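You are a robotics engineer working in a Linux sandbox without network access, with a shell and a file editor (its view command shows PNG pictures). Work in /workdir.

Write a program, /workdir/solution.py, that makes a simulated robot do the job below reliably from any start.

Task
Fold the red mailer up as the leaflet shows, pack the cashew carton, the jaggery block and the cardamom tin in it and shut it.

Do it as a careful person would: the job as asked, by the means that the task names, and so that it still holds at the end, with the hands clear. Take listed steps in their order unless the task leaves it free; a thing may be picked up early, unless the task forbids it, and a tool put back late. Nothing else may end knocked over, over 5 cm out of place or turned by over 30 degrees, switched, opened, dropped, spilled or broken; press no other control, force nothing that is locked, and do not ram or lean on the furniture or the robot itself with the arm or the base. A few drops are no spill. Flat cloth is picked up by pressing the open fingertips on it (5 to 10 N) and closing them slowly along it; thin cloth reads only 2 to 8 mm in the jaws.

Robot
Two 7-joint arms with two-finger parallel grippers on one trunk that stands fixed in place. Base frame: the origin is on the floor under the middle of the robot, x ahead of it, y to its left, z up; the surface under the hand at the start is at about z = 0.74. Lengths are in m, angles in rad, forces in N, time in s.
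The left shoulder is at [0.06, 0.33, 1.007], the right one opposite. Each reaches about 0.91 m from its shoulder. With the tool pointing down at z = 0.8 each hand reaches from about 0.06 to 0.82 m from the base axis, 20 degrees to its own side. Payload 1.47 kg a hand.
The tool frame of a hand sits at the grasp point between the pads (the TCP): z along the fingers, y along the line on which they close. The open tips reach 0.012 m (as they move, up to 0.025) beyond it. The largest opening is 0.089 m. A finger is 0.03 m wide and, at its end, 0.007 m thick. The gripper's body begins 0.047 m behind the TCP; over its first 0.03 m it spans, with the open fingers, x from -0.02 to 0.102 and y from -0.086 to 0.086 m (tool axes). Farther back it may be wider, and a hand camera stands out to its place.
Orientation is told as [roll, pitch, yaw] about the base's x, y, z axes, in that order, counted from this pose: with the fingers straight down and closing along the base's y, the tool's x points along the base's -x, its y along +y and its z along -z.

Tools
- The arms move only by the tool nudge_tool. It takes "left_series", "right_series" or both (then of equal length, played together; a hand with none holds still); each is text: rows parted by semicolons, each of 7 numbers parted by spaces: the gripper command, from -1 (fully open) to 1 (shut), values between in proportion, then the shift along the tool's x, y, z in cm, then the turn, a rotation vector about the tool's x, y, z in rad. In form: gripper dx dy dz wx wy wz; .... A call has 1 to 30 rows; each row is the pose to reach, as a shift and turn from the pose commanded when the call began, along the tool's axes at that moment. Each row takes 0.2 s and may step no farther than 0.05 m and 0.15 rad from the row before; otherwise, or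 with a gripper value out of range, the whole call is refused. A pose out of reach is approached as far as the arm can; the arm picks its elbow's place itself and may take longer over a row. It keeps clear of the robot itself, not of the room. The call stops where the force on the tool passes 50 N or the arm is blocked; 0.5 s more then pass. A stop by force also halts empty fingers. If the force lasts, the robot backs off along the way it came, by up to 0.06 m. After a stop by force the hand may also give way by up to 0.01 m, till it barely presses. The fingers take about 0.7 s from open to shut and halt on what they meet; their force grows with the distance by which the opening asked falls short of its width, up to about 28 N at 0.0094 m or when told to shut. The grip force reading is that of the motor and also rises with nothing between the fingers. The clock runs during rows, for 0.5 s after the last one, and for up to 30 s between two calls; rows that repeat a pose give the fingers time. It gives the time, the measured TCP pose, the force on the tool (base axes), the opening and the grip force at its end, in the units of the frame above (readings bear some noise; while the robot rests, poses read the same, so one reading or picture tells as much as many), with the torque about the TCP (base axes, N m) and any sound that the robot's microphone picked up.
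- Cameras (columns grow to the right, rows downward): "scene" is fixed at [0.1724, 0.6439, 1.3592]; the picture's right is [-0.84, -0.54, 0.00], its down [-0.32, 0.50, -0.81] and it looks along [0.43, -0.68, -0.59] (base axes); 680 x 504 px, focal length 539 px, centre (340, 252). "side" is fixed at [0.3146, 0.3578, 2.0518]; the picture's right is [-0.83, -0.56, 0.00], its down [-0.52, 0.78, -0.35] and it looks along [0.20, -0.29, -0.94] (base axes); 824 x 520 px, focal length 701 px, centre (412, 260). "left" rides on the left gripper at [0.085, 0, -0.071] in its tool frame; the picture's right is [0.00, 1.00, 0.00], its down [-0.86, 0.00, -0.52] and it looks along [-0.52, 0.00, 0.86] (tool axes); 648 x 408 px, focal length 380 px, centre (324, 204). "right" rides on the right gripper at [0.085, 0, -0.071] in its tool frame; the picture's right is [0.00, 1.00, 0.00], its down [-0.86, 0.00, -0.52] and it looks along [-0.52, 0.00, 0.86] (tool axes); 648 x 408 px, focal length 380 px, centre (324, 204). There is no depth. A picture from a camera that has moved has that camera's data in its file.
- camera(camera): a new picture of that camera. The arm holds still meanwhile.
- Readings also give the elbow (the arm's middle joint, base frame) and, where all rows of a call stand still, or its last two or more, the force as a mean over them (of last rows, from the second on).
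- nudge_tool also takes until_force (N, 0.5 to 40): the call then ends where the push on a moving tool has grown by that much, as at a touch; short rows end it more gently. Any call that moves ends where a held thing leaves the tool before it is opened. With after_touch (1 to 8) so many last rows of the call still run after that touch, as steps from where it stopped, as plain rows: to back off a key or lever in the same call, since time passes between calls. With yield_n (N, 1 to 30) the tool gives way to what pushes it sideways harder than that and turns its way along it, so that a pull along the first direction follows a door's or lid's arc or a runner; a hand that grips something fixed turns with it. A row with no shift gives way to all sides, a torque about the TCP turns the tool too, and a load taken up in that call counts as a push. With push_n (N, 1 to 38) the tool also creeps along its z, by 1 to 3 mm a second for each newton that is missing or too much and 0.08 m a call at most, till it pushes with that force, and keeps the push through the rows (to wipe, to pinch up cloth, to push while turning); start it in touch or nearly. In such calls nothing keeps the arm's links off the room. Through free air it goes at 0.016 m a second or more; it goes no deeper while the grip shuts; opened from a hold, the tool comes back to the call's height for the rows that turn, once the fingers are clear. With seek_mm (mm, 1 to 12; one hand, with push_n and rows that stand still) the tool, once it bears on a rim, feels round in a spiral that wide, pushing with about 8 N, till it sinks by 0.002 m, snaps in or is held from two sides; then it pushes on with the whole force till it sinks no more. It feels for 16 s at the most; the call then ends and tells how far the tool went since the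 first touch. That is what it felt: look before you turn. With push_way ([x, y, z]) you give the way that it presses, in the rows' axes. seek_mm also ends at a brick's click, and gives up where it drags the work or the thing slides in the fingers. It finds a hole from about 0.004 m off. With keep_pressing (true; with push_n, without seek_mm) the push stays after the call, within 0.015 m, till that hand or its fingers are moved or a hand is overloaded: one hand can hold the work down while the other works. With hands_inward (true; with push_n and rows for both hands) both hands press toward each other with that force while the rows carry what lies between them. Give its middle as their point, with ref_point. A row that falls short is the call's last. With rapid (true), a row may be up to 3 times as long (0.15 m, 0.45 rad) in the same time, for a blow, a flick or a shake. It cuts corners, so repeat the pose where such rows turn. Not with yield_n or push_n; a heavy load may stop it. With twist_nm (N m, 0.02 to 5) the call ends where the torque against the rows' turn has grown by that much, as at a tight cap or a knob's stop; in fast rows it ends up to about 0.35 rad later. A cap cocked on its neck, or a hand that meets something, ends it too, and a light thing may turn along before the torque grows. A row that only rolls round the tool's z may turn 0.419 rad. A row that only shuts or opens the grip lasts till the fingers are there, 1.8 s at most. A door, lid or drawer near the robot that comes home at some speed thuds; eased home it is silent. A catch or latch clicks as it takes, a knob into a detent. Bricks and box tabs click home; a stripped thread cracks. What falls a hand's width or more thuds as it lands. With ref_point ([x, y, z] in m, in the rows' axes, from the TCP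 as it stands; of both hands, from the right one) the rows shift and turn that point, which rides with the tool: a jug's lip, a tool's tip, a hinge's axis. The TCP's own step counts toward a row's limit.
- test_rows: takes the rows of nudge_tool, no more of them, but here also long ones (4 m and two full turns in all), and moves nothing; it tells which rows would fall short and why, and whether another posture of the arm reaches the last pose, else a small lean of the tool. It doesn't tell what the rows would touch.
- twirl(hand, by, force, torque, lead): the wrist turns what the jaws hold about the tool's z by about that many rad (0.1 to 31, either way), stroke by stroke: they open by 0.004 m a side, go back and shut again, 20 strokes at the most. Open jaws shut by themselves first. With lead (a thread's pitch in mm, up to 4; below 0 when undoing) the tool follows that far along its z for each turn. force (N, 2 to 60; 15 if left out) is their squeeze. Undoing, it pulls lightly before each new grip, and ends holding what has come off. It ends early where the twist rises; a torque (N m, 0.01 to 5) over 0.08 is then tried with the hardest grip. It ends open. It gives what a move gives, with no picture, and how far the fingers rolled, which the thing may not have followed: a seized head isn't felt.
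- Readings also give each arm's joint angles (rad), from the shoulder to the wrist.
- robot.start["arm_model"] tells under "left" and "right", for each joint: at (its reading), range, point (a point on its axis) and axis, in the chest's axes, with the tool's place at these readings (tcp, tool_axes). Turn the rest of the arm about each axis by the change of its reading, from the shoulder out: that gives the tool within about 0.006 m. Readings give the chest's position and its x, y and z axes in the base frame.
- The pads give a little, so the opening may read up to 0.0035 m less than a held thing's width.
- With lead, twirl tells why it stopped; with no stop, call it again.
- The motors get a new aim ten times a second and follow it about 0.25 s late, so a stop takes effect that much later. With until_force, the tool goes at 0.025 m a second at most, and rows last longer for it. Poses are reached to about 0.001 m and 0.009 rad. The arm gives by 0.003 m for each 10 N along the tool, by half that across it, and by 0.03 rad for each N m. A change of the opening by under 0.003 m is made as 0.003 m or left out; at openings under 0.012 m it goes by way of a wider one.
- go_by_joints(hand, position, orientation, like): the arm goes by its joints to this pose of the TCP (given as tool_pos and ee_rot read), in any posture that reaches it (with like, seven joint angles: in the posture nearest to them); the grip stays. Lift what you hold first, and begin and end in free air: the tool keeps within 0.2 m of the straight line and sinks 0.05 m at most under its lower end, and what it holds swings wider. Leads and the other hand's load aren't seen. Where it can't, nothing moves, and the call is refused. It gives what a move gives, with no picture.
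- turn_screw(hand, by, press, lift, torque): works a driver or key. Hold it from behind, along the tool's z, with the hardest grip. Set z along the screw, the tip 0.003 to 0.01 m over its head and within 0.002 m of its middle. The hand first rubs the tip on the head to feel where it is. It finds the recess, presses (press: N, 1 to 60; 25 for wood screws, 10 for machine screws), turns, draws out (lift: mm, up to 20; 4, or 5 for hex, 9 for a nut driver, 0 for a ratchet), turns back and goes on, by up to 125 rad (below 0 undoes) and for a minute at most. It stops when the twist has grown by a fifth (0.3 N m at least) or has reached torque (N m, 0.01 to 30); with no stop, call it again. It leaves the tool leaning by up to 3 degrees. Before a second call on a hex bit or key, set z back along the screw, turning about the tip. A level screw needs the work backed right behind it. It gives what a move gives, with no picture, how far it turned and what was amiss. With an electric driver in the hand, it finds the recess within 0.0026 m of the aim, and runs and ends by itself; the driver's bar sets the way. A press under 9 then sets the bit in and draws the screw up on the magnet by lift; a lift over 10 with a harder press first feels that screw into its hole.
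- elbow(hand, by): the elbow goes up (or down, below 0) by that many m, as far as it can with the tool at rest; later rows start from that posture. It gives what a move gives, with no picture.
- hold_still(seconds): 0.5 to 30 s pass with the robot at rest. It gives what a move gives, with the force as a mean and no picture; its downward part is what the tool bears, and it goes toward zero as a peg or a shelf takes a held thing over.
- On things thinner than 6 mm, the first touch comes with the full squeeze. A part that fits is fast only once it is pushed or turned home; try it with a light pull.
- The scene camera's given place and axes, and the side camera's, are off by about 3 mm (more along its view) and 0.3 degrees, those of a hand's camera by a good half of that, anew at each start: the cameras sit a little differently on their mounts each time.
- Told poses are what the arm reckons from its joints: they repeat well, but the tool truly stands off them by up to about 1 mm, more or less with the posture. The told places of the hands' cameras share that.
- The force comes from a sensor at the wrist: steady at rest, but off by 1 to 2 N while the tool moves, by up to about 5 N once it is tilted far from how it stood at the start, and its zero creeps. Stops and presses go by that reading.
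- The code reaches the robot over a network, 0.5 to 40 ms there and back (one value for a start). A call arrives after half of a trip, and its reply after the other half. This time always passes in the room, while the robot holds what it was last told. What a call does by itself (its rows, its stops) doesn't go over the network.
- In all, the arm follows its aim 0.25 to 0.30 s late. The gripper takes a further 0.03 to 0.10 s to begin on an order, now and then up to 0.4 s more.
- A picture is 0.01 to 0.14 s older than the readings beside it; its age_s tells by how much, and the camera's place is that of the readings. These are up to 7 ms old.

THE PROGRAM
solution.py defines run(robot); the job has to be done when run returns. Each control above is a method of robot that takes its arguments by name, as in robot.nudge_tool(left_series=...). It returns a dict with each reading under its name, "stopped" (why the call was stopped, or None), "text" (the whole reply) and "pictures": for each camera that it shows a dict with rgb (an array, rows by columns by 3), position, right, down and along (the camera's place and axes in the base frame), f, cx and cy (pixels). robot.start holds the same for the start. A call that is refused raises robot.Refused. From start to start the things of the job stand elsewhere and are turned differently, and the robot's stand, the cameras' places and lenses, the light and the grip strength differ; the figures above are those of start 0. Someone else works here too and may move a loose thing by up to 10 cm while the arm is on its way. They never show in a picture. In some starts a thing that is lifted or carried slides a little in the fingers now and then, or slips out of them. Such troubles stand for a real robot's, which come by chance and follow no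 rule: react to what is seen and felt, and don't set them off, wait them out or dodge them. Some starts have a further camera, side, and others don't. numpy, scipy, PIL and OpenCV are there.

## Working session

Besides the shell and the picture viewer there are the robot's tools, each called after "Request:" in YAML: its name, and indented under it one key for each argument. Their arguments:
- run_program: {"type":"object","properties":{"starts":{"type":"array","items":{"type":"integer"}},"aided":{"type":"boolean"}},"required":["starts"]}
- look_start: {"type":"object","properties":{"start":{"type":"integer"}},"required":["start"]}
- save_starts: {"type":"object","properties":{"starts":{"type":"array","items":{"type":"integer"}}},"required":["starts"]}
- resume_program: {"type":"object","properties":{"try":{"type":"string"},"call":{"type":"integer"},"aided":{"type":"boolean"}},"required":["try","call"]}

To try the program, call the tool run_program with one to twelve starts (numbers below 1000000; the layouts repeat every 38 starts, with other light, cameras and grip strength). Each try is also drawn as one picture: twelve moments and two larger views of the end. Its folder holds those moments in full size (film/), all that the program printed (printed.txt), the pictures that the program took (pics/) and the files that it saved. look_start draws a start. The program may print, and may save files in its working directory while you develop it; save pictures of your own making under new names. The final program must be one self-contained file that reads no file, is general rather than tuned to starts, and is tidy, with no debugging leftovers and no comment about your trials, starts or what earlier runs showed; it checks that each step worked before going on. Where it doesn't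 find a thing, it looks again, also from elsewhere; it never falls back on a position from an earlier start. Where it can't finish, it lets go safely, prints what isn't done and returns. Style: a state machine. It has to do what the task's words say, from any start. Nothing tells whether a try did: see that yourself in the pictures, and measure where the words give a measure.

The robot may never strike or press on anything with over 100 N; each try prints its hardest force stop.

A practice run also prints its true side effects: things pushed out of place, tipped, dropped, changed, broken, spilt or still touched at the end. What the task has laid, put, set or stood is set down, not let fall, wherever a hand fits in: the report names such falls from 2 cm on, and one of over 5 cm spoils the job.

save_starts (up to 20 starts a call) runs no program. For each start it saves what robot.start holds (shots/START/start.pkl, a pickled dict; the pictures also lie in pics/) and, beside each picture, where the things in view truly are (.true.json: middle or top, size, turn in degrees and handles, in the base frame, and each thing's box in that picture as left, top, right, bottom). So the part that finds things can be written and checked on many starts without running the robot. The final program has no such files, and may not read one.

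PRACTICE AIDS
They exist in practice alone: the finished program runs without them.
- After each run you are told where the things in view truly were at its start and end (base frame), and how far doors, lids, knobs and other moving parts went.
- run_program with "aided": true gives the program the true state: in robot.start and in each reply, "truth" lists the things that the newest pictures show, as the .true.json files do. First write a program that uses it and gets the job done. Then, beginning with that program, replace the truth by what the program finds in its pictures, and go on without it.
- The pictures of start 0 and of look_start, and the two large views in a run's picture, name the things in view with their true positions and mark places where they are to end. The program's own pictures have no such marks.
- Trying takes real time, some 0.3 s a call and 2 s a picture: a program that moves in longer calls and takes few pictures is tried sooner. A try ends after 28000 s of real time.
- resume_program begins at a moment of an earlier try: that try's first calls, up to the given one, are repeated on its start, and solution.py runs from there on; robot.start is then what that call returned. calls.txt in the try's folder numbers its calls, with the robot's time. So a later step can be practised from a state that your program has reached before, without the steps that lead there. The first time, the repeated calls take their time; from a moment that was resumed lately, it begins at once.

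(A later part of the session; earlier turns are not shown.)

Request:
run_program:
  starts: [23,10,4,34]
  aided: true

```text
start 23: the program ran to its end; ended at 429 s after 228 calls; force stops 0; side effects: none; picture: runs/043_start23/film.png
truly, at the start (base frame, m): red mailer middle [0.5, 0.143, 0.741], turned -86.0 degrees; cashew carton middle [0.589, -0.324, 0.758], turned 89.0 degrees; red mailer inside top [0.504, 0.144, 0.743], turned -86.0 degrees; jaggery block middle [0.684, -0.321, 0.758], turned 96.0 degrees; cardamom tin middle [0.494, -0.327, 0.758], turned 92.0 degrees; red mailer front wall middle [0.408, 0.137, 0.741], turned to 0.0 degrees (shut 90.0, open 0.0); goods board middle [0.589, -0.324, 0.744], turned 92.0 degrees; red mailer left front ear middle [0.401, 0.253, 0.741], turned to -0.0 degrees (shut 90.0, open 0.0); red mailer right front ear middle [0.417, 0.021, 0.741], turned to -0.0 degrees (shut 90.0, open 0.0); red mailer left outer wall middle [0.492, 0.271, 0.741], turned to -0.0 degrees (shut 90.0, open 0.0); red mailer right outer wall middle [0.509, 0.016, 0.741], turned to -0.0 degrees (shut 90.0, open 0.0); red mailer back wall middle [0.593, 0.15, 0.741], turned to -0.0 degrees (shut 90.0, open 0.0); red mailer left wall top middle [0.489, 0.308, 0.741], turned to 0.0 degrees (shut 90.0, open 0.0); red mailer right wall top middle [0.512, -0.021, 0.741], turned to 0.0 degrees (shut 90.0, open 0.0); red mailer left back ear middle [0.584, 0.266, 0.741], turned to 0.0 degrees (shut 90.0, open 0.0); red mailer right back ear middle [0.6, 0.034, 0.741], turned to 0.0 degrees (shut 90.0, open 0.0)
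truly, at the end (base frame, m): red mailer middle [0.494, 0.148, 0.741], turned -89.0 degrees; cashew carton middle [0.589, -0.324, 0.758], turned 89.0 degrees; red mailer inside top [0.498, 0.148, 0.743], turned -89.0 degrees; jaggery block middle [0.684, -0.321, 0.758], turned 96.0 degrees; cardamom tin middle [0.494, -0.327, 0.758], turned 92.0 degrees; red mailer right inner wall middle [0.498, -0.049, 0.759], turned to 32.1 degrees (shut 90.0, open 0.0); red mailer left inner wall middle [0.49, 0.35, 0.742], turned to -0.1 degrees (shut 90.0, open 0.0); red mailer right lid wing middle [0.587, 0.043, 0.863], turned to 0.0 degrees (shut 90.0, open 0.0); red mailer left lid wing middle [0.582, 0.258, 0.863], turned to 1.4 degrees (shut 90.0, open 0.0); red mailer left wall top middle [0.491, 0.313, 0.742], turned to -0.1 degrees (shut 90.0, open 0.0); red mailer right wall top middle [0.497, -0.016, 0.742], turned to -1.5 degrees (shut 90.0, open 0.0); red mailer right front ear middle [0.45, 0.057, 0.781], turned to 88.9 degrees (shut 90.0, open 0.0); red mailer left front ear middle [0.447, 0.234, 0.781], turned to 96.0 degrees (shut 90.0, open 0.0); red mailer left outer wall middle [0.491, 0.276, 0.742], turned to 0.5 degrees (shut 90.0, open 0.0); red mailer right outer wall middle [0.497, 0.021, 0.742], turned to 0.1 degrees (shut 90.0, open 0.0); red mailer left back ear middle [0.535, 0.243, 0.78], turned to 81.6 degrees (shut 90.0, open 0.0)
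truly, parts that move: red mailer front wall turns from 90 (shut) to 0 (open) degrees: 0 at the start, 0 to 137.2 on the way, 69.8 at the end; red mailer left front ear turns from 90 (shut) to 0 (open) degrees: -0 at the start, -4.8 to 167.3 on the way, 96 at the end; red mailer right front ear turns from 90 (shut) to 0 (open) degrees: -0 at the start, -4.8 to 155.7 on the way, 88.9 at the end; red mailer left outer wall turns from 90 (shut) to 0 (open) degrees: -0 at the start, -0 to 0.5 on the way, 0.5 at the end; red mailer right outer wall turns from 90 (shut) to 0 (open) degrees: -0 at the start, -0 to 10.5 on the way, 0.1 at the end; red mailer back wall turns from 90 (shut) to 0 (open) degrees: -0 at the start, -0 to 78.5 on the way, 73.8 at the end; red mailer left wall top turns from 90 (shut) to 0 (open) degrees: 0 at the start, -0.1 to 0 on the way, -0.1 at the end; red mailer right wall top turns from 90 (shut) to 0 (open) degrees: 0 at the start, -1.7 to 14.7 on the way, -1.5 at the end
>> survey [0] 0s
>> raise_front [6] 4s
>> square_up [48] 73s
>> raise_back [53] 84s
raise_back: the back wall does not stay up
>> raise_back [98] 169s
>> fold_left_ears [129] 241s
>> fold_right_ears [146] 279s
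>> raise_right_wall [160] 310s
raise_right_wall: the inner wall is not between the fingers
>> raise_right_wall [187] 360s
raise_right_wall: the edge is not where it was seen
>> raise_right_wall [213] 400s
raise_right_wall: the inner wall is not between the fingers
Not done: the mailer is not folded, packed or shut
end F=70 B=74 lfe=96 lbe=82 lO=0 lT=-0 lI=-0 rfe=89 rO=0 rI=32 rT=-2 L=3 rbe=85 rW=0 lW=1 K=-0

start 10: the program ran to its end; ended at 293 s after 154 calls; force stops 0; side effects: none; picture: runs/043_start10/film.png
truly, at the start (base frame, m): red mailer middle [0.433, 0.117, 0.741], turned -126.0 degrees; cashew carton middle [0.534, -0.223, 0.758], turned -72.0 degrees; red mailer inside top [0.436, 0.115, 0.743], turned -126.0 degrees; jaggery block middle [0.446, -0.257, 0.758], turned -65.0 degrees; cardamom tin middle [0.623, -0.189, 0.758], turned -69.0 degrees; red mailer back wall middle [0.509, 0.063, 0.741], turned to -0.0 degrees (shut 90.0, open 0.0); red mailer front wall middle [0.358, 0.171, 0.741], turned to 0.0 degrees (shut 90.0, open 0.0); red mailer left outer wall middle [0.507, 0.221, 0.741], turned to -0.0 degrees (shut 90.0, open 0.0); red mailer right outer wall middle [0.359, 0.014, 0.741], turned to -0.0 degrees (shut 90.0, open 0.0); red mailer left back ear middle [0.575, 0.159, 0.741], turned to 0.0 degrees (shut 90.0, open 0.0); red mailer right back ear middle [0.44, -0.03, 0.741], turned to 0.0 degrees (shut 90.0, open 0.0); red mailer left front ear middle [0.426, 0.265, 0.741], turned to -0.0 degrees (shut 90.0, open 0.0); red mailer lid middle [0.583, 0.01, 0.741], turned to -0.0 degrees (shut 90.0, open 0.0); red mailer left wall top middle [0.529, 0.252, 0.741], turned to 0.0 degrees (shut 90.0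, open 0.0); red mailer right wall top middle [0.337, -0.017, 0.741], turned to 0.0 degrees (shut 90.0, open 0.0); red mailer left lid wing middle [0.646, 0.097, 0.741], turned to 0.0 degrees (shut 90.0, open 0.0)
truly, at the end (base frame, m): red mailer middle [0.468, 0.117, 0.741], turned -88.0 degrees; cashew carton middle [0.534, -0.223, 0.758], turned -72.0 degrees; red mailer inside top [0.472, 0.117, 0.743], turned -88.0 degrees; jaggery block middle [0.446, -0.257, 0.758], turned -65.0 degrees; cardamom tin middle [0.623, -0.189, 0.758], turned -69.0 degrees; red mailer left inner wall middle [0.46, 0.318, 0.742], turned to -0.0 degrees (shut 90.0, open 0.0); red mailer left lid wing middle [0.556, 0.228, 0.86], turned to 1.5 degrees (shut 90.0, open 0.0); red mailer left wall top middle [0.461, 0.282, 0.742], turned to -0.0 degrees (shut 90.0, open 0.0); red mailer right inner wall middle [0.476, -0.084, 0.742], turned to -0.0 degrees (shut 90.0, open 0.0); red mailer left front ear middle [0.419, 0.204, 0.781], turned to 91.4 degrees (shut 90.0, open 0.0); red mailer right lid wing middle [0.565, 0.013, 0.86], turned to -0.0 degrees (shut 90.0, open 0.0); red mailer right front ear middle [0.426, 0.026, 0.781], turned to 90.6 degrees (shut 90.0, open 0.0); red mailer right wall top middle [0.474, -0.048, 0.742], turned to 0.5 degrees (shut 90.0, open 0.0); red mailer left outer wall middle [0.463, 0.244, 0.742], turned to 0.0 degrees (shut 90.0, open 0.0); red mailer left back ear middle [0.514, 0.213, 0.782], turned to 81.4 degrees (shut 90.0, open 0.0); red mailer right outer wall middle [0.473, -0.01, 0.741], turned to -0.0 degrees (shut 90.0, open 0.0)
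truly, parts that move: red mailer back wall turns from 90 (shut) to 0 (open) degrees: -0 at the start, -0 to 76.3 on the way, 63.9 at the end; red mailer front wall turns from 90 (shut) to 0 (open) degrees: 0 at the start, 0 to 137.9 on the way, 70.1 at the end; red mailer left outer wall turns from 90 (shut) to 0 (open) degrees: -0 at the start, -0 to -0 on the way, 0 at the end; red mailer right outer wall turns from 90 (shut) to 0 (open) degrees: -0 at the start, -0 to -0 on the way, -0 at the end; red mailer left back ear turns from 90 (shut) to 0 (open) degrees: 0 at the start, 0 to 142 on the way, 81.4 at the end; red mailer right back ear turns from 90 (shut) to 0 (open) degrees: 0 at the start, 0 to 144.9 on the way, 83 at the end; red mailer left front ear turns from 90 (shut) to 0 (open) degrees: -0 at the start, -6.2 to 160 on the way, 91.4 at the end; red mailer lid turns from 90 (shut) to 0 (open) degrees: -0 at the start, -1.4 to 45.2 on the way, 22.1 at the end
>> survey [0] 0s
>> raise_front [6] 3s
>> square_up [34] 51s
>> raise_back [39] 63s
>> fold_left_ears [79] 144s
>> fold_right_ears [96] 183s
>> raise_right_wall [110] 215s
raise_right_wall: the right hand cannot get there
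letting go: the right hand cannot get there
>> raise_right_wall [125] 241s
raise_right_wall: the right hand cannot get there
letting go: the right hand cannot get there
>> raise_right_wall [143] 273s
raise_right_wall: the right hand cannot get there
letting go: the right hand cannot get there
Not done: the mailer is not folded, packed or shut
end F=71 B=63 lfe=91 lbe=81 lO=0 lT=-0 lI=-0 rbe=83 rO=-0 rT=0 rI=-0 rW=-0 rfe=91 L=22 lW=2 K=-0

start 4: the program ran to its end; ended at 80 s after 51 calls; force stops 0; side effects: none; picture: runs/043_start4/film.png
truly, at the start (base frame, m): red mailer middle [0.604, 0.241, 0.741], turned -49.0 degrees; cashew carton middle [0.692, -0.076, 0.758], turned 73.0 degrees; red mailer inside top [0.607, 0.243, 0.743], turned -49.0 degrees; jaggery block middle [0.784, -0.1, 0.758], turned 80.0 degrees; cardamom tin middle [0.6, -0.052, 0.758], turned 76.0 degrees; red mailer left front ear middle [0.459, 0.269, 0.741], turned to -0.0 degrees (shut 90.0, open 0.0); red mailer front wall middle [0.534, 0.18, 0.741], turned to 0.0 degrees (shut 90.0, open 0.0); red mailer left outer wall middle [0.521, 0.337, 0.741], turned to -0.0 degrees (shut 90.0, open 0.0); red mailer left wall top middle [0.496, 0.365, 0.741], turned to 0.0 degrees (shut 90.0, open 0.0); red mailer left inner wall middle [0.472, 0.393, 0.741], turned to 0.0 degrees (shut 90.0, open 0.0); goods board middle [0.692, -0.076, 0.744], turned 76.0 degrees; red mailer right front ear middle [0.611, 0.093, 0.741], turned to -0.0 degrees (shut 90.0, open 0.0); red mailer left back ear middle [0.597, 0.389, 0.741], turned to 0.0 degrees (shut 90.0, open 0.0); red mailer back wall middle [0.675, 0.302, 0.741], turned to -0.0 degrees (shut 90.0, open 0.0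); red mailer right outer wall middle [0.687, 0.144, 0.741], turned to -0.0 degrees (shut 90.0, open 0.0); red mailer right wall top middle [0.712, 0.116, 0.741], turned to 0.0 degrees (shut 90.0, open 0.0)
truly, at the end (base frame, m): red mailer middle [0.604, 0.241, 0.741], turned -49.0 degrees; cashew carton middle [0.692, -0.076, 0.758], turned 73.0 degrees; red mailer inside top [0.607, 0.244, 0.743], turned -49.0 degrees; jaggery block middle [0.784, -0.1, 0.758], turned 80.0 degrees; cardamom tin middle [0.6, -0.052, 0.758], turned 76.0 degrees; red mailer right front ear middle [0.631, 0.11, 0.774], turned to -1.3 degrees (shut 90.0, open 0.0); red mailer front wall middle [0.555, 0.198, 0.775], turned to 79.8 degrees (shut 90.0, open 0.0); red mailer left inner wall middle [0.473, 0.394, 0.742], turned to -0.0 degrees (shut 90.0, open 0.0); red mailer left front ear middle [0.479, 0.286, 0.774], turned to -1.3 degrees (shut 90.0, open 0.0); red mailer left wall top middle [0.497, 0.366, 0.742], turned to -0.0 degrees (shut 90.0, open 0.0); red mailer left outer wall middle [0.521, 0.337, 0.742], turned to 0.0 degrees (shut 90.0, open 0.0); red mailer right outer wall middle [0.688, 0.144, 0.741], turned to -0.0 degrees (shut 90.0, open 0.0); red mailer right wall top middle [0.712, 0.116, 0.741], turned to -0.0 degrees (shut 90.0, open 0.0); red mailer right inner wall middle [0.736, 0.088, 0.741], turned to 0.0 degrees (shut 90.0, open 0.0); red mailer left back ear middle [0.598, 0.389, 0.742], turned to 0.0 degrees (shut 90.0, open 0.0); red mailer right back ear middle [0.75, 0.213, 0.742], turned to -0.0 degrees (shut 90.0, open 0.0)
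truly, parts that move: red mailer left front ear turns from 90 (shut) to 0 (open) degrees: -0 at the start, -2.3 to -0 on the way, -1.3 at the end; red mailer front wall turns from 90 (shut) to 0 (open) degrees: 0 at the start, 0 to 135.6 on the way, 79.8 at the end; red mailer left outer wall turns from 90 (shut) to 0 (open) degrees: -0 at the start, -0 to -0 on the way, 0 at the end; red mailer left wall top turns from 90 (shut) to 0 (open) degrees: 0 at the start, 0 to 0 on the way, -0 at the end; red mailer left inner wall turns from 90 (shut) to 0 (open) degrees: 0 at the start, 0 to 0 on the way, -0 at the end; red mailer right front ear turns from 90 (shut) to 0 (open) degrees: -0 at the start, -2.3 to -0 on the way, -1.3 at the end; red mailer left back ear turns from 90 (shut) to 0 (open) degrees: 0 at the start, 0 to 0 on the way, 0 at the end; red mailer back wall turns from 90 (shut) to 0 (open) degrees: -0 at the start, -0 to -0 on the way, 0 at the end
>> survey [0] 0s
>> raise_front [6] 2s
raise_front: the right hand cannot get there
letting go: the right hand cannot get there
raise_front: the right hand cannot get there
letting go: the right hand cannot get there
raise_front: the right hand cannot get there
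letting go: the right hand cannot get there
Not done: the mailer is not folded, packed or shut
end F=80 B=1 lfe=-1 lbe=0 lO=0 lT=-0 lI=-0 rfe=-1 rO=-0 rT=-0 lW=0 L=-0 rbe=-0 rI=0

start 34: the program ran to its end; ended at 98 s after 61 calls; force stops 0; side effects: none; picture: runs/043_start34/film.png
truly, at the start (base frame, m): red mailer middle [0.477, 0.179, 0.741], turned -17.0 degrees; cashew carton middle [0.581, -0.226, 0.758], turned 168.0 degrees; red mailer inside top [0.478, 0.183, 0.743], turned -17.0 degrees; jaggery block middle [0.595, -0.132, 0.758], turned 175.0 degrees; cardamom tin middle [0.567, -0.32, 0.758], turned 171.0 degrees; red mailer front wall middle [0.449, 0.09, 0.741], turned to 0.0 degrees (shut 90.0, open 0.0); red mailer left outer wall middle [0.355, 0.217, 0.741], turned to -0.0 degrees (shut 90.0, open 0.0); red mailer left front ear middle [0.338, 0.126, 0.741], turned to -0.0 degrees (shut 90.0, open 0.0); red mailer back wall middle [0.505, 0.268, 0.741], turned to -0.0 degrees (shut 90.0, open 0.0); red mailer left wall top middle [0.32, 0.228, 0.741], turned to -0.0 degrees (shut 90.0, open 0.0); red mailer left back ear middle [0.393, 0.301, 0.741], turned to 0.0 degrees (shut 90.0, open 0.0); red mailer left inner wall middle [0.285, 0.239, 0.741], turned to -0.0 degrees (shut 90.0, open 0.0); red mailer right outer wall middle [0.598, 0.14, 0.741], turned to -0.0 degrees (shut 90.0, open 0.0); red mailer right front ear middle [0.56, 0.056, 0.741], turned to -0.0 degrees (shut 90.0, open 0.0); goods board middle [0.581, -0.226, 0.744], turned 171.0 degrees; red mailer right back ear middle [0.615, 0.231, 0.741], turned to 0.0 degrees (shut 90.0, open 0.0)
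truly, at the end (base frame, m): red mailer middle [0.482, 0.174, 0.742], turned -83.0 degrees; cashew carton middle [0.581, -0.226, 0.758], turned 168.0 degrees; red mailer inside top [0.486, 0.174, 0.743], turned -83.0 degrees; jaggery block middle [0.595, -0.132, 0.758], turned 175.0 degrees; cardamom tin middle [0.567, -0.32, 0.758], turned 171.0 degrees; red mailer right lid wing middle [0.679, 0.09, 0.742], turned to 0.1 degrees (shut 90.0, open 0.0); red mailer right back ear middle [0.588, 0.07, 0.742], turned to 0.1 degrees (shut 90.0, open 0.0); red mailer left front ear middle [0.404, 0.281, 0.774], turned to -1.0 degrees (shut 90.0, open 0.0); red mailer front wall middle [0.419, 0.166, 0.775], turned to 81.0 degrees (shut 90.0, open 0.0); red mailer lid middle [0.666, 0.197, 0.742], turned to 0.1 degrees (shut 90.0, open 0.0); red mailer right wall top middle [0.503, 0.01, 0.742], turned to -0.0 degrees (shut 90.0, open 0.0); red mailer right outer wall middle [0.498, 0.047, 0.742], turned to 0.1 degrees (shut 90.0, open 0.0); red mailer back wall middle [0.575, 0.185, 0.742], turned to -0.0 degrees (shut 90.0, open 0.0); red mailer right inner wall middle [0.508, -0.026, 0.742], turned to 0.0 degrees (shut 90.0, open 0.0); red mailer tuck flap middle [0.753, 0.207, 0.742], turned to 0.0 degrees (shut 90.0, open 0.0); red mailer right front ear middle [0.433, 0.05, 0.774], turned to -1.0 degrees (shut 90.0, open 0.0)
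truly, parts that move: red mailer front wall turns from 90 (shut) to 0 (open) degrees: 0 at the start, 0 to 137.5 on the way, 81 at the end; red mailer left outer wall turns from 90 (shut) to 0 (open) degrees: -0 at the start, -0 to 0.2 on the way, 0.1 at the end; red mailer left front ear turns from 90 (shut) to 0 (open) degrees: -0 at the start, -5.4 to -0 on the way, -1 at the end; red mailer back wall turns from 90 (shut) to 0 (open) degrees: -0 at the start, -0 to 0.1 on the way, -0 at the end; red mailer left wall top turns from 90 (shut) to 0 (open) degrees: -0 at the start, -0 to -0 on the way, 0 at the end; red mailer left back ear turns from 90 (shut) to 0 (open) degrees: 0 at the start, 0 to 0.2 on the way, 0.2 at the end; red mailer left inner wall turns from 90 (shut) to 0 (open) degrees: -0 at the start, -0 to -0 on the way, 0 at the end; red mailer right outer wall turns from 90 (shut) to 0 (open) degrees: -0 at the start, -0 to 0.1 on the way, 0.1 at the end
>> survey [0] 0s
>> raise_front [6] 3s
>> square_up [41] 64s
square_up: the left hand cannot get there
letting go: the right hand cannot get there
letting go: the left hand cannot get there
square_up: the right hand cannot get there
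letting go: the right hand cannot get there
square_up: the right hand cannot get there
letting go: the right hand cannot get there
Not done: the mailer is not folded, packed or shut
end F=81 B=-0 L=0 lfe=-1 lbe=0 lO=0 lT=0 lI=0 lW=0 rO=0 rfe=-1 rbe=0 rT=-0 rW=0 K=0 rI=0
```

```bash
cd /workdir && wc -l src/*.py dev/*.py && cat src/a_base.py src/b1_model.py src/c_hand.py
```

```text
    59 src/a_base.py
    91 src/b1_model.py
   234 src/c_hand.py
   546 src/d_job.py
   103 dev/aid.py
    27 dev/comp.py
    26 dev/e1.py
     4 dev/e10.py
     3 dev/e11.py
    22 dev/e2.py
    34 dev/e3.py
    20 dev/e4.py
    24 dev/e5.py
     9 dev/e6.py
    17 dev/e7.py
     6 dev/e8.py
     5 dev/e9.py
    37 dev/fake.py
    19 dev/geo.py
    34 dev/ik.py
    20 dev/ik2.py
   120 dev/lib0.py
    11 dev/mk.py
    15 dev/mont.py
    48 dev/old_a.py
    67 dev/old_aid.py
   125 dev/old_c.py
    39 dev/rect.py
   215 dev/st.py
    15 dev/summ.py
    14 dev/top.py
  2009 total
"""Fold the red mailer as its leaflet shows, pack the three goods in it and shut it.

Lengths are in mm, angles in degrees and forces in N. The bench frame has x to the robot's
right, y away from it and z up from the table. The mailer's frame sits in the middle of its
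base, with y toward the lid.
"""
import re
from collections import Counter, namedtuple

import cv2
import numpy as np
from numpy.linalg import norm
from scipy.spatial.transform import Rotation

TABLE_Z = 740.0
BENCH = np.array([[0.0, -1, 0], [1, 0, 0], [0, 0, 1]])  # base axes -> bench axes
TOOL_DOWN = np.diag([-1.0, 1, -1])
UP = np.array([0.0, 0, 1])
SHOULDER = np.array([0.06, 0.33, 1.007])  # the left one, in the base frame
WRIST = 248.0  # how far behind the TCP the wrist lies
REACH = 700.0  # from shoulder to wrist
FULL_GAP = 89.0
PAD_WIDTH, PAD_THICKNESS = 30.0, 6.5
CARD = 2.7


class Failed(Exception):
    """A step did not have its effect."""


def check(condition, complaint):
    if not condition:
        raise Failed(complaint)


def vec(*values):
    return np.array(values, float)


def sin(degrees):
    return np.sin(np.radians(degrees))


def cos(degrees):
    return np.cos(np.radians(degrees))


def turned(x=0.0, y=0.0, z=0.0):
    """The matrix of a rotation vector in degrees."""
    return cv2.Rodrigues(np.radians(vec(x, y, z)))[0]


def steps(start, end, most):
    """Evenly spaced values after start and up to end, at most `most` apart."""
    return np.linspace(start, end, int(np.max(np.abs(np.subtract(end, start))) / most * 0.999) + 2)[1:]


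def to_bench(point):
    return BENCH @ (np.array(point) * 1000) - TABLE_Z * UP


# ---------------------------------------------------------------- the mailer

HALF_DEPTH = 59.0  # from the middle of the base to the front and back creases
WALL = 68.0  # from a wall's foot to its top
SIDE = 90.0  # the middle of a finished side wall
STRIP = 93.3  # the foot of an outer side wall
LID, LID_SIDE = 115.2, 82.2

Panel = namedtuple('Panel', 'parent hinge way outline')  # way: where it extends from its crease


def both_sides(half):
    return half + [(-x, y) for x, y in half[::-1]]


def both_ends(half):
    return half + [(x, -y) for x, y in half[::-1]]


def blank():
    """The panels of the flat mailer, parents first."""
    panels = {
        'base': Panel(None, (0, 0), (0, 1), both_sides([(93.3, -59), (93.3, 59)])),
        'front': Panel('base', (0, -59), (0, -1), both_sides([(90, -59), (90, -127), (12, -127), (3.5, -116.5)])),
        'back': Panel('base', (0, 59), (0, 1), both_sides([(90, 59), (90, 127)])),
        'lid': Panel('back', (0, 127), (0, 1), both_sides([(82.2, 127), (82.2, 242.2)])),
        'tuck': Panel('lid', (0, 242.2), (0, 1), both_sides([(77.5, 242.2), (77.5, 284), (71.6, 298.1), (57.5, 304)]))}
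    ear = [(90, 62.5), (145, 62.5), (145, 110), (120, 123), (90, 124)]
    for side, sign in (('right', 1), ('left', -1)):
        for name, parent, hinge, outline in (
                ('front ear', 'front', 90, [(x, -y) for x, y in ear]),
                ('back ear', 'back', 90, ear),
                ('wing', 'lid', 82.2, [(82.2, 129.5), (100, 135), (120, 149), (141, 177), (141, 213), (82.2, 234.5)]),
                ('wall', 'base', 93.3, both_ends([(93.3, 60.5), (161.3, 60.5)])),
                ('top', f'{side} wall', 161.3, both_ends([(161.3, 57), (168.1, 57)])),
                ('inner', f'{side} top', 168.1, both_ends([(168.1, 56), (235, 54)]))):
            panels[f'{side} {name}'] = Panel(parent, (sign * hinge, 0), (sign, 0), [(sign * x, y) for x, y in outline])
    return panels


PANELS = blank()


def along_outline(corners, spacing):
    corners = np.array(corners, float)
    return np.vstack([steps(a, b, spacing) for a, b in zip(corners, np.roll(corners, -1, 0))])


def placed(points, place):
    """Points of a thing's own plan, on the bench, when it stands at place (x, y, yaw)."""
    return np.array(points) @ turned(z=place[2])[:2, :2].T + place[:2]


class Mailer:
    """Where the mailer is believed to stand and how far its creases are folded."""

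    def __init__(self):
        self.place = vec(0, 0, 0)
        self.folds = dict.fromkeys(PANELS, 0.0)

    @property
    def origin(self):
        return vec(*self.place[:2], 0)

    @property
    def yaw(self):
        return self.place[2]


def on_lid(tilt, along, inward=0.0):
    """The y and z of a point of the lid when it has come down by `tilt` from upright."""
    return (HALF_DEPTH - along * sin(tilt) - inward * cos(tilt),
            WALL + CARD / 2 + along * cos(tilt) - inward * sin(tilt))


def on_tuck(tilt, fold, along, outward=0.0):
    """The same for a point of the tuck flap."""
    y, z = on_lid(tilt, LID)
    return (y - along * sin(tilt + fold) + outward * cos(tilt + fold),
            z + along * cos(tilt + fold) + outward * sin(tilt + fold))


# ---------------------------------------------------------------- the goods

Good = namedtuple('Good', 'size symmetry spot lean')  # spot: its place in the mailer; lean: of the hand there
GOODS = {'cashew carton': Good((75, 48, 21), 180, (-33, -2), 12),
         'jaggery block': Good((48, 48, 21), 90, (33, -23), 12),
         'cardamom tin': Good((47, 47, 20), 15, (33, 29.5), 25)}
BOARD = (120, 290, 8)


# ---------------------------------------------------------------- the hands

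def overhang(gap):
    """How far the fingertips reach beyond the TCP."""
    return np.interp(gap, [0, 22, 33, 45, 56, 67, 78, 89], [24.5, 24.9, 24.4, 23.5, 21.8, 19.4, 16.3, 12.3])


def pose(x=0.0, y=0.0, z=0.0, roll=0.0, out=0.0, away=0.0, gap=0.0):
    """A hand's pose: the middle of its fingertips, its roll, its lean and its opening.

    At roll 0 the camera is on the robot's side, at 90 toward the other hand, at 180 on
    the far side and at 270 on the outside. The wrist leans by `out` and `away`.
    """
    return vec(x, y, z, roll, out, away, gap)


def opened(p, gap):
    return pose(*p[:6], gap)


def attitude(p):
    """The directions of a right hand's camera, closing line and fingers, as columns."""
    return turned(-p[5], p[4]) @ turned(z=-90 - p[3]) @ np.diag([1, -1, -1])


def drawn_back(p, distance):
    return p + pose(*-distance * attitude(p)[:, 2])


def dip(p):
    """How far the lowest corner of the fingertips lies under their middle."""
    return np.abs(attitude(p)[2, :2]) @ vec(PAD_WIDTH / 2, p[6] / 2 + PAD_THICKNESS)


class Hand:
    """One arm, moved in the mailer's frame, mirrored so that +x is always its own side."""

    def __init__(self, robot, name, mailer, readings):
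        self.robot, self.name, self.mailer, self.readings = robot, name, mailer, readings
        self.sign = 1 if name == 'right' else -1
        self.shoulder = to_bench(SHOULDER * vec(1, -self.sign, 1))
        self.settle()
        self.gap = self.opening()
        self.pressing = self.pinching = self.loaded = False
        self.clicks = 0

    def measured(self):
        axes = Rotation.from_euler('xyz', self.readings[self.name + '_ee_rot']).as_matrix()
        return to_bench(self.readings[self.name + '_tool_pos']), BENCH @ axes @ TOOL_DOWN

    def opening(self):
        return 1000 * self.readings[self.name + '_gripper_width']

    def frame(self):
        return turned(z=self.mailer.yaw) @ np.diag([self.sign, 1, 1])

    def local(self, point):
        return self.frame().T @ (point - self.mailer.origin)

    def force(self):
        return self.frame().T @ BENCH @ self.readings[self.name + '_wrist_force']

    def to_tool(self, p):
        axes = self.frame() @ attitude(p) @ np.diag([1, self.sign, 1])
        return self.mailer.origin + self.frame() @ p[:3] - axes[:, 2] * overhang(p[6]), axes

    def to_pose(self, tcp, axes, gap):
        camera, _, down = (self.frame().T @ axes).T
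        lean = np.arctan2(np.hypot(*down[:2]), -down[2])
        out, away = np.degrees(-down[:2] / np.sinc(lean / np.pi))
        camera = turned(away, -out) @ camera
        least = self.sign * self.mailer.yaw - 45
        roll = (-90 - np.degrees(np.arctan2(camera[1], camera[0])) - least) % 360 + least
        return pose(*self.local(tcp + axes[:, 2] * overhang(gap)), roll, out, away, gap)

    def aim(self):
        """The pose last commanded."""
        return self.to_pose(self.tcp, self.axes, self.gap)

    def here(self):
        """The pose last measured."""
        return self.to_pose(*self.measured(), self.gap)

    def settle(self):
        """Count further moves from the measured pose; for a hand that bears no load."""
        self.tcp, self.axes = self.measured()

    def reaches(self, p):
        tcp, axes = self.to_tool(p)
        return norm(tcp - WRIST * axes[:, 2] - self.shoulder) < REACH

    def leaned(self, p, way=None):
        """The pose p, leaning toward the shoulder, or that way, as much as the arm needs to reach it."""
        way = (self.local(self.shoulder) - p[:3])[:2] if way is None else way
        choices = [p + pose(out=way[0], away=way[1]) * lean / norm(way) for lean in range(31)]
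        return next(filter(self.reaches, choices), choices[-1])

    def on_bench(self, x, y, z, roll=0.0, gap=0.0):
        """An upright pose given in the (mirrored) bench frame."""
        return pose(*self.local(vec(self.sign * x, y, z)), roll + self.sign * self.mailer.yaw, gap=gap)

    def rows(self, poses, step):
        rows, last = [], self.aim()
        for p in poses:
            change = p - last
            turn = np.degrees(Rotation.from_matrix(attitude(last).T @ attitude(last + change / 10)).magnitude()) * 10
            turn = max(turn, norm(change[3:6]))
            count = int(max(norm(change[:3]) / step, turn / 7.8, abs(change[6]) / 30) * 0.999) + 1
            rows += [last + change * (i + 1) / count for i in range(count)]
            last = p
        return rows

    def series(self, rows):
        lines = []
        for row in rows:
            tcp, axes = self.to_tool(row)
            turn = Rotation.from_matrix(self.axes.T @ axes).as_rotvec()
            grip = np.clip(1 - 2 * row[6] / FULL_GAP, -1, 1)
            lines.append(' '.join(f'{v:.4f}' for v in (grip, *self.axes.T @ (tcp - self.tcp) / 10, *turn)))
        return '; '.join(lines)

    def move(self, *poses, **options):
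        return drive({self: poses}, **options)

    def shift(self, x=0.0, y=0.0, z=0.0, **options):
        return self.move(self.aim() + pose(x, y, z), **options)

    def push(self, force, *poses):
        """Go through the poses while pushing with this force, and keep pushing afterwards."""
        way = self.axes.T @ self.frame() @ force
        self.move(*poses, push_n=float(norm(way)), push_way=(way / norm(way)).tolist(), keep_pressing=True)
        self.tcp = self.measured()[0] - self.frame() @ self.give(self.force())
        self.pressing = True

    def give(self, force):
        """How far the command has to lead the tool for it to push with this force."""
        radial = self.frame().T @ (self.tcp - self.shoulder) * vec(1, 1, 0)
        radial /= norm(radial)
        return vec(0.64, 0.64, 0.5) * force + 0.27 * (radial * force[2] + UP * (radial @ force))

    def touch(self, depth, force=2.5):
        """Feel downward; tells whether something was met."""
        return self.shift(z=-depth, step=2.5, until_force=force)

    def wait(self, seconds):
        self.readings.update(self.robot.hold_still(seconds=seconds))

    def hold_down(self, p, force):
        """Press on the card that lies flat under p, and keep pressing."""
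        self.move(pose(*p[:2], dip(p) + CARD + 4, *p[3:]), step=15)
        check(self.touch(12, 3) and self.here()[2] < dip(p) + CARD + 4, 'the hand does not rest on flat card')
        start, lead = self.aim(), pose(*self.give(-force * UP)[:2])
        self.push(-force * UP, *[start + lead * min(1, i / 6) for i in range(1, 9)])

    def let_up(self):
        self.move(self.here(), self.here() + pose(z=16), step=10)

    def pinch(self, p):
        """Take an upright wall between the fingers from above."""
        self.move(opened(p, 40), p, p, p, step=15)
        self.pinching = True

    def release(self, distance=70):
        """Open a little and draw back along the fingers."""
        p = opened(self.aim(), min(self.opening() + 20, FULL_GAP))
        self.pinching = self.loaded = False
        self.move(p, p, drawn_back(p, distance), step=25)

    def carry(self, places):
        """Slide the mailer, which this hand pinches, through the places (x, y and yaw on the bench)."""
        grip, start, tools = self.aim(), self.mailer.place.copy(), []
        for place in places:
            self.mailer.place = place
            tools.append(self.to_tool(grip))
        self.mailer.place = start
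        self.move(*[self.to_pose(*tool, 0) for tool in tools], step=15)
        self.mailer.place = places[-1]

    def rearrange(self, p):
        """Go to p by the joints, into the posture with the elbow up."""
        tcp, axes = self.to_tool(p)
        offset = tcp - self.shoulder
        bearing, far = np.arctan2(-self.sign * offset[0], offset[1]), (norm(offset[:2]) - 420) / 250
        twist = np.radians(p[3] - self.sign * self.mailer.yaw - 180) + bearing
        like = [bearing, 0.7 * far, 0, 2.1 - far, 0, 1.2, twist]
        self.readings.update(self.robot.go_by_joints(
            hand=self.name, position=(BENCH.T @ (tcp + TABLE_Z * UP) / 1000).tolist(),
            orientation=Rotation.from_matrix(BENCH.T @ axes @ TOOL_DOWN).as_euler('xyz').tolist(),
            like=np.clip(like, -3, 3).tolist()))
        self.tcp, self.axes = tcp, axes

    def untwist(self):
        """In free air: leave a posture in which the shoulder or the wrist is near its end."""
        joints = self.readings[self.name + '_joint angles']
        if abs(joints[2]) > 1.7 or abs(joints[4]) > 2.3:
            self.rearrange(self.aim())


def drive(paths, step=40.0, **options):
    """Lead each hand through its poses, all at once. Tells whether a touch (until_force) ended it."""
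    rows = {hand: hand.rows(poses, step) for hand, poses in paths.items()}
    total = max(map(len, rows.values()))
    rows = {hand: path + path[-1:] * (total - len(path)) for hand, path in rows.items()}
    first, begin = next(iter(paths)), 0
    while begin < total:
        end = min(total, begin + 30)
        while any(norm((row - path[begin])[3:6]) > 140 for path in rows.values() for row in path[begin:end]):
            end -= 1
        reply = first.robot.nudge_tool(
            **{hand.name + '_series': hand.series(path[begin:end]) for hand, path in rows.items()}, **options)
        first.readings.update(reply)
        stop = re.search(r'stopped in row (\d+).*', reply['text'])
        if stop:
            end = begin + int(stop[1])
        for hand, path in rows.items():
            (hand.tcp, hand.axes), hand.gap = hand.to_tool(path[end - 1]), path[end - 1][6]
            hand.clicks += ''.join(re.findall(r'heard:.*', reply['text'])).count('click')
            hand.pressing = False
            if reply['stopped']:
                hand.settle()
            elif hand.name + ' hand out of reach' in reply['text'] and 'push_n' not in options:
                short = norm(hand.here() - hand.aim())
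                hand.settle()
                check(short < 10, f'the {hand.name} hand cannot get there')
        if reply['stopped']:
            if 'as much as was asked' in reply['text']:
                return True
            check('left the tool' in reply['text'], f'a move was stopped: {reply["stopped"]}')
            check(not first.loaded, 'what the hand held slipped out')
            end = max(end - 1, begin + 1)
        begin = end
    return False
```

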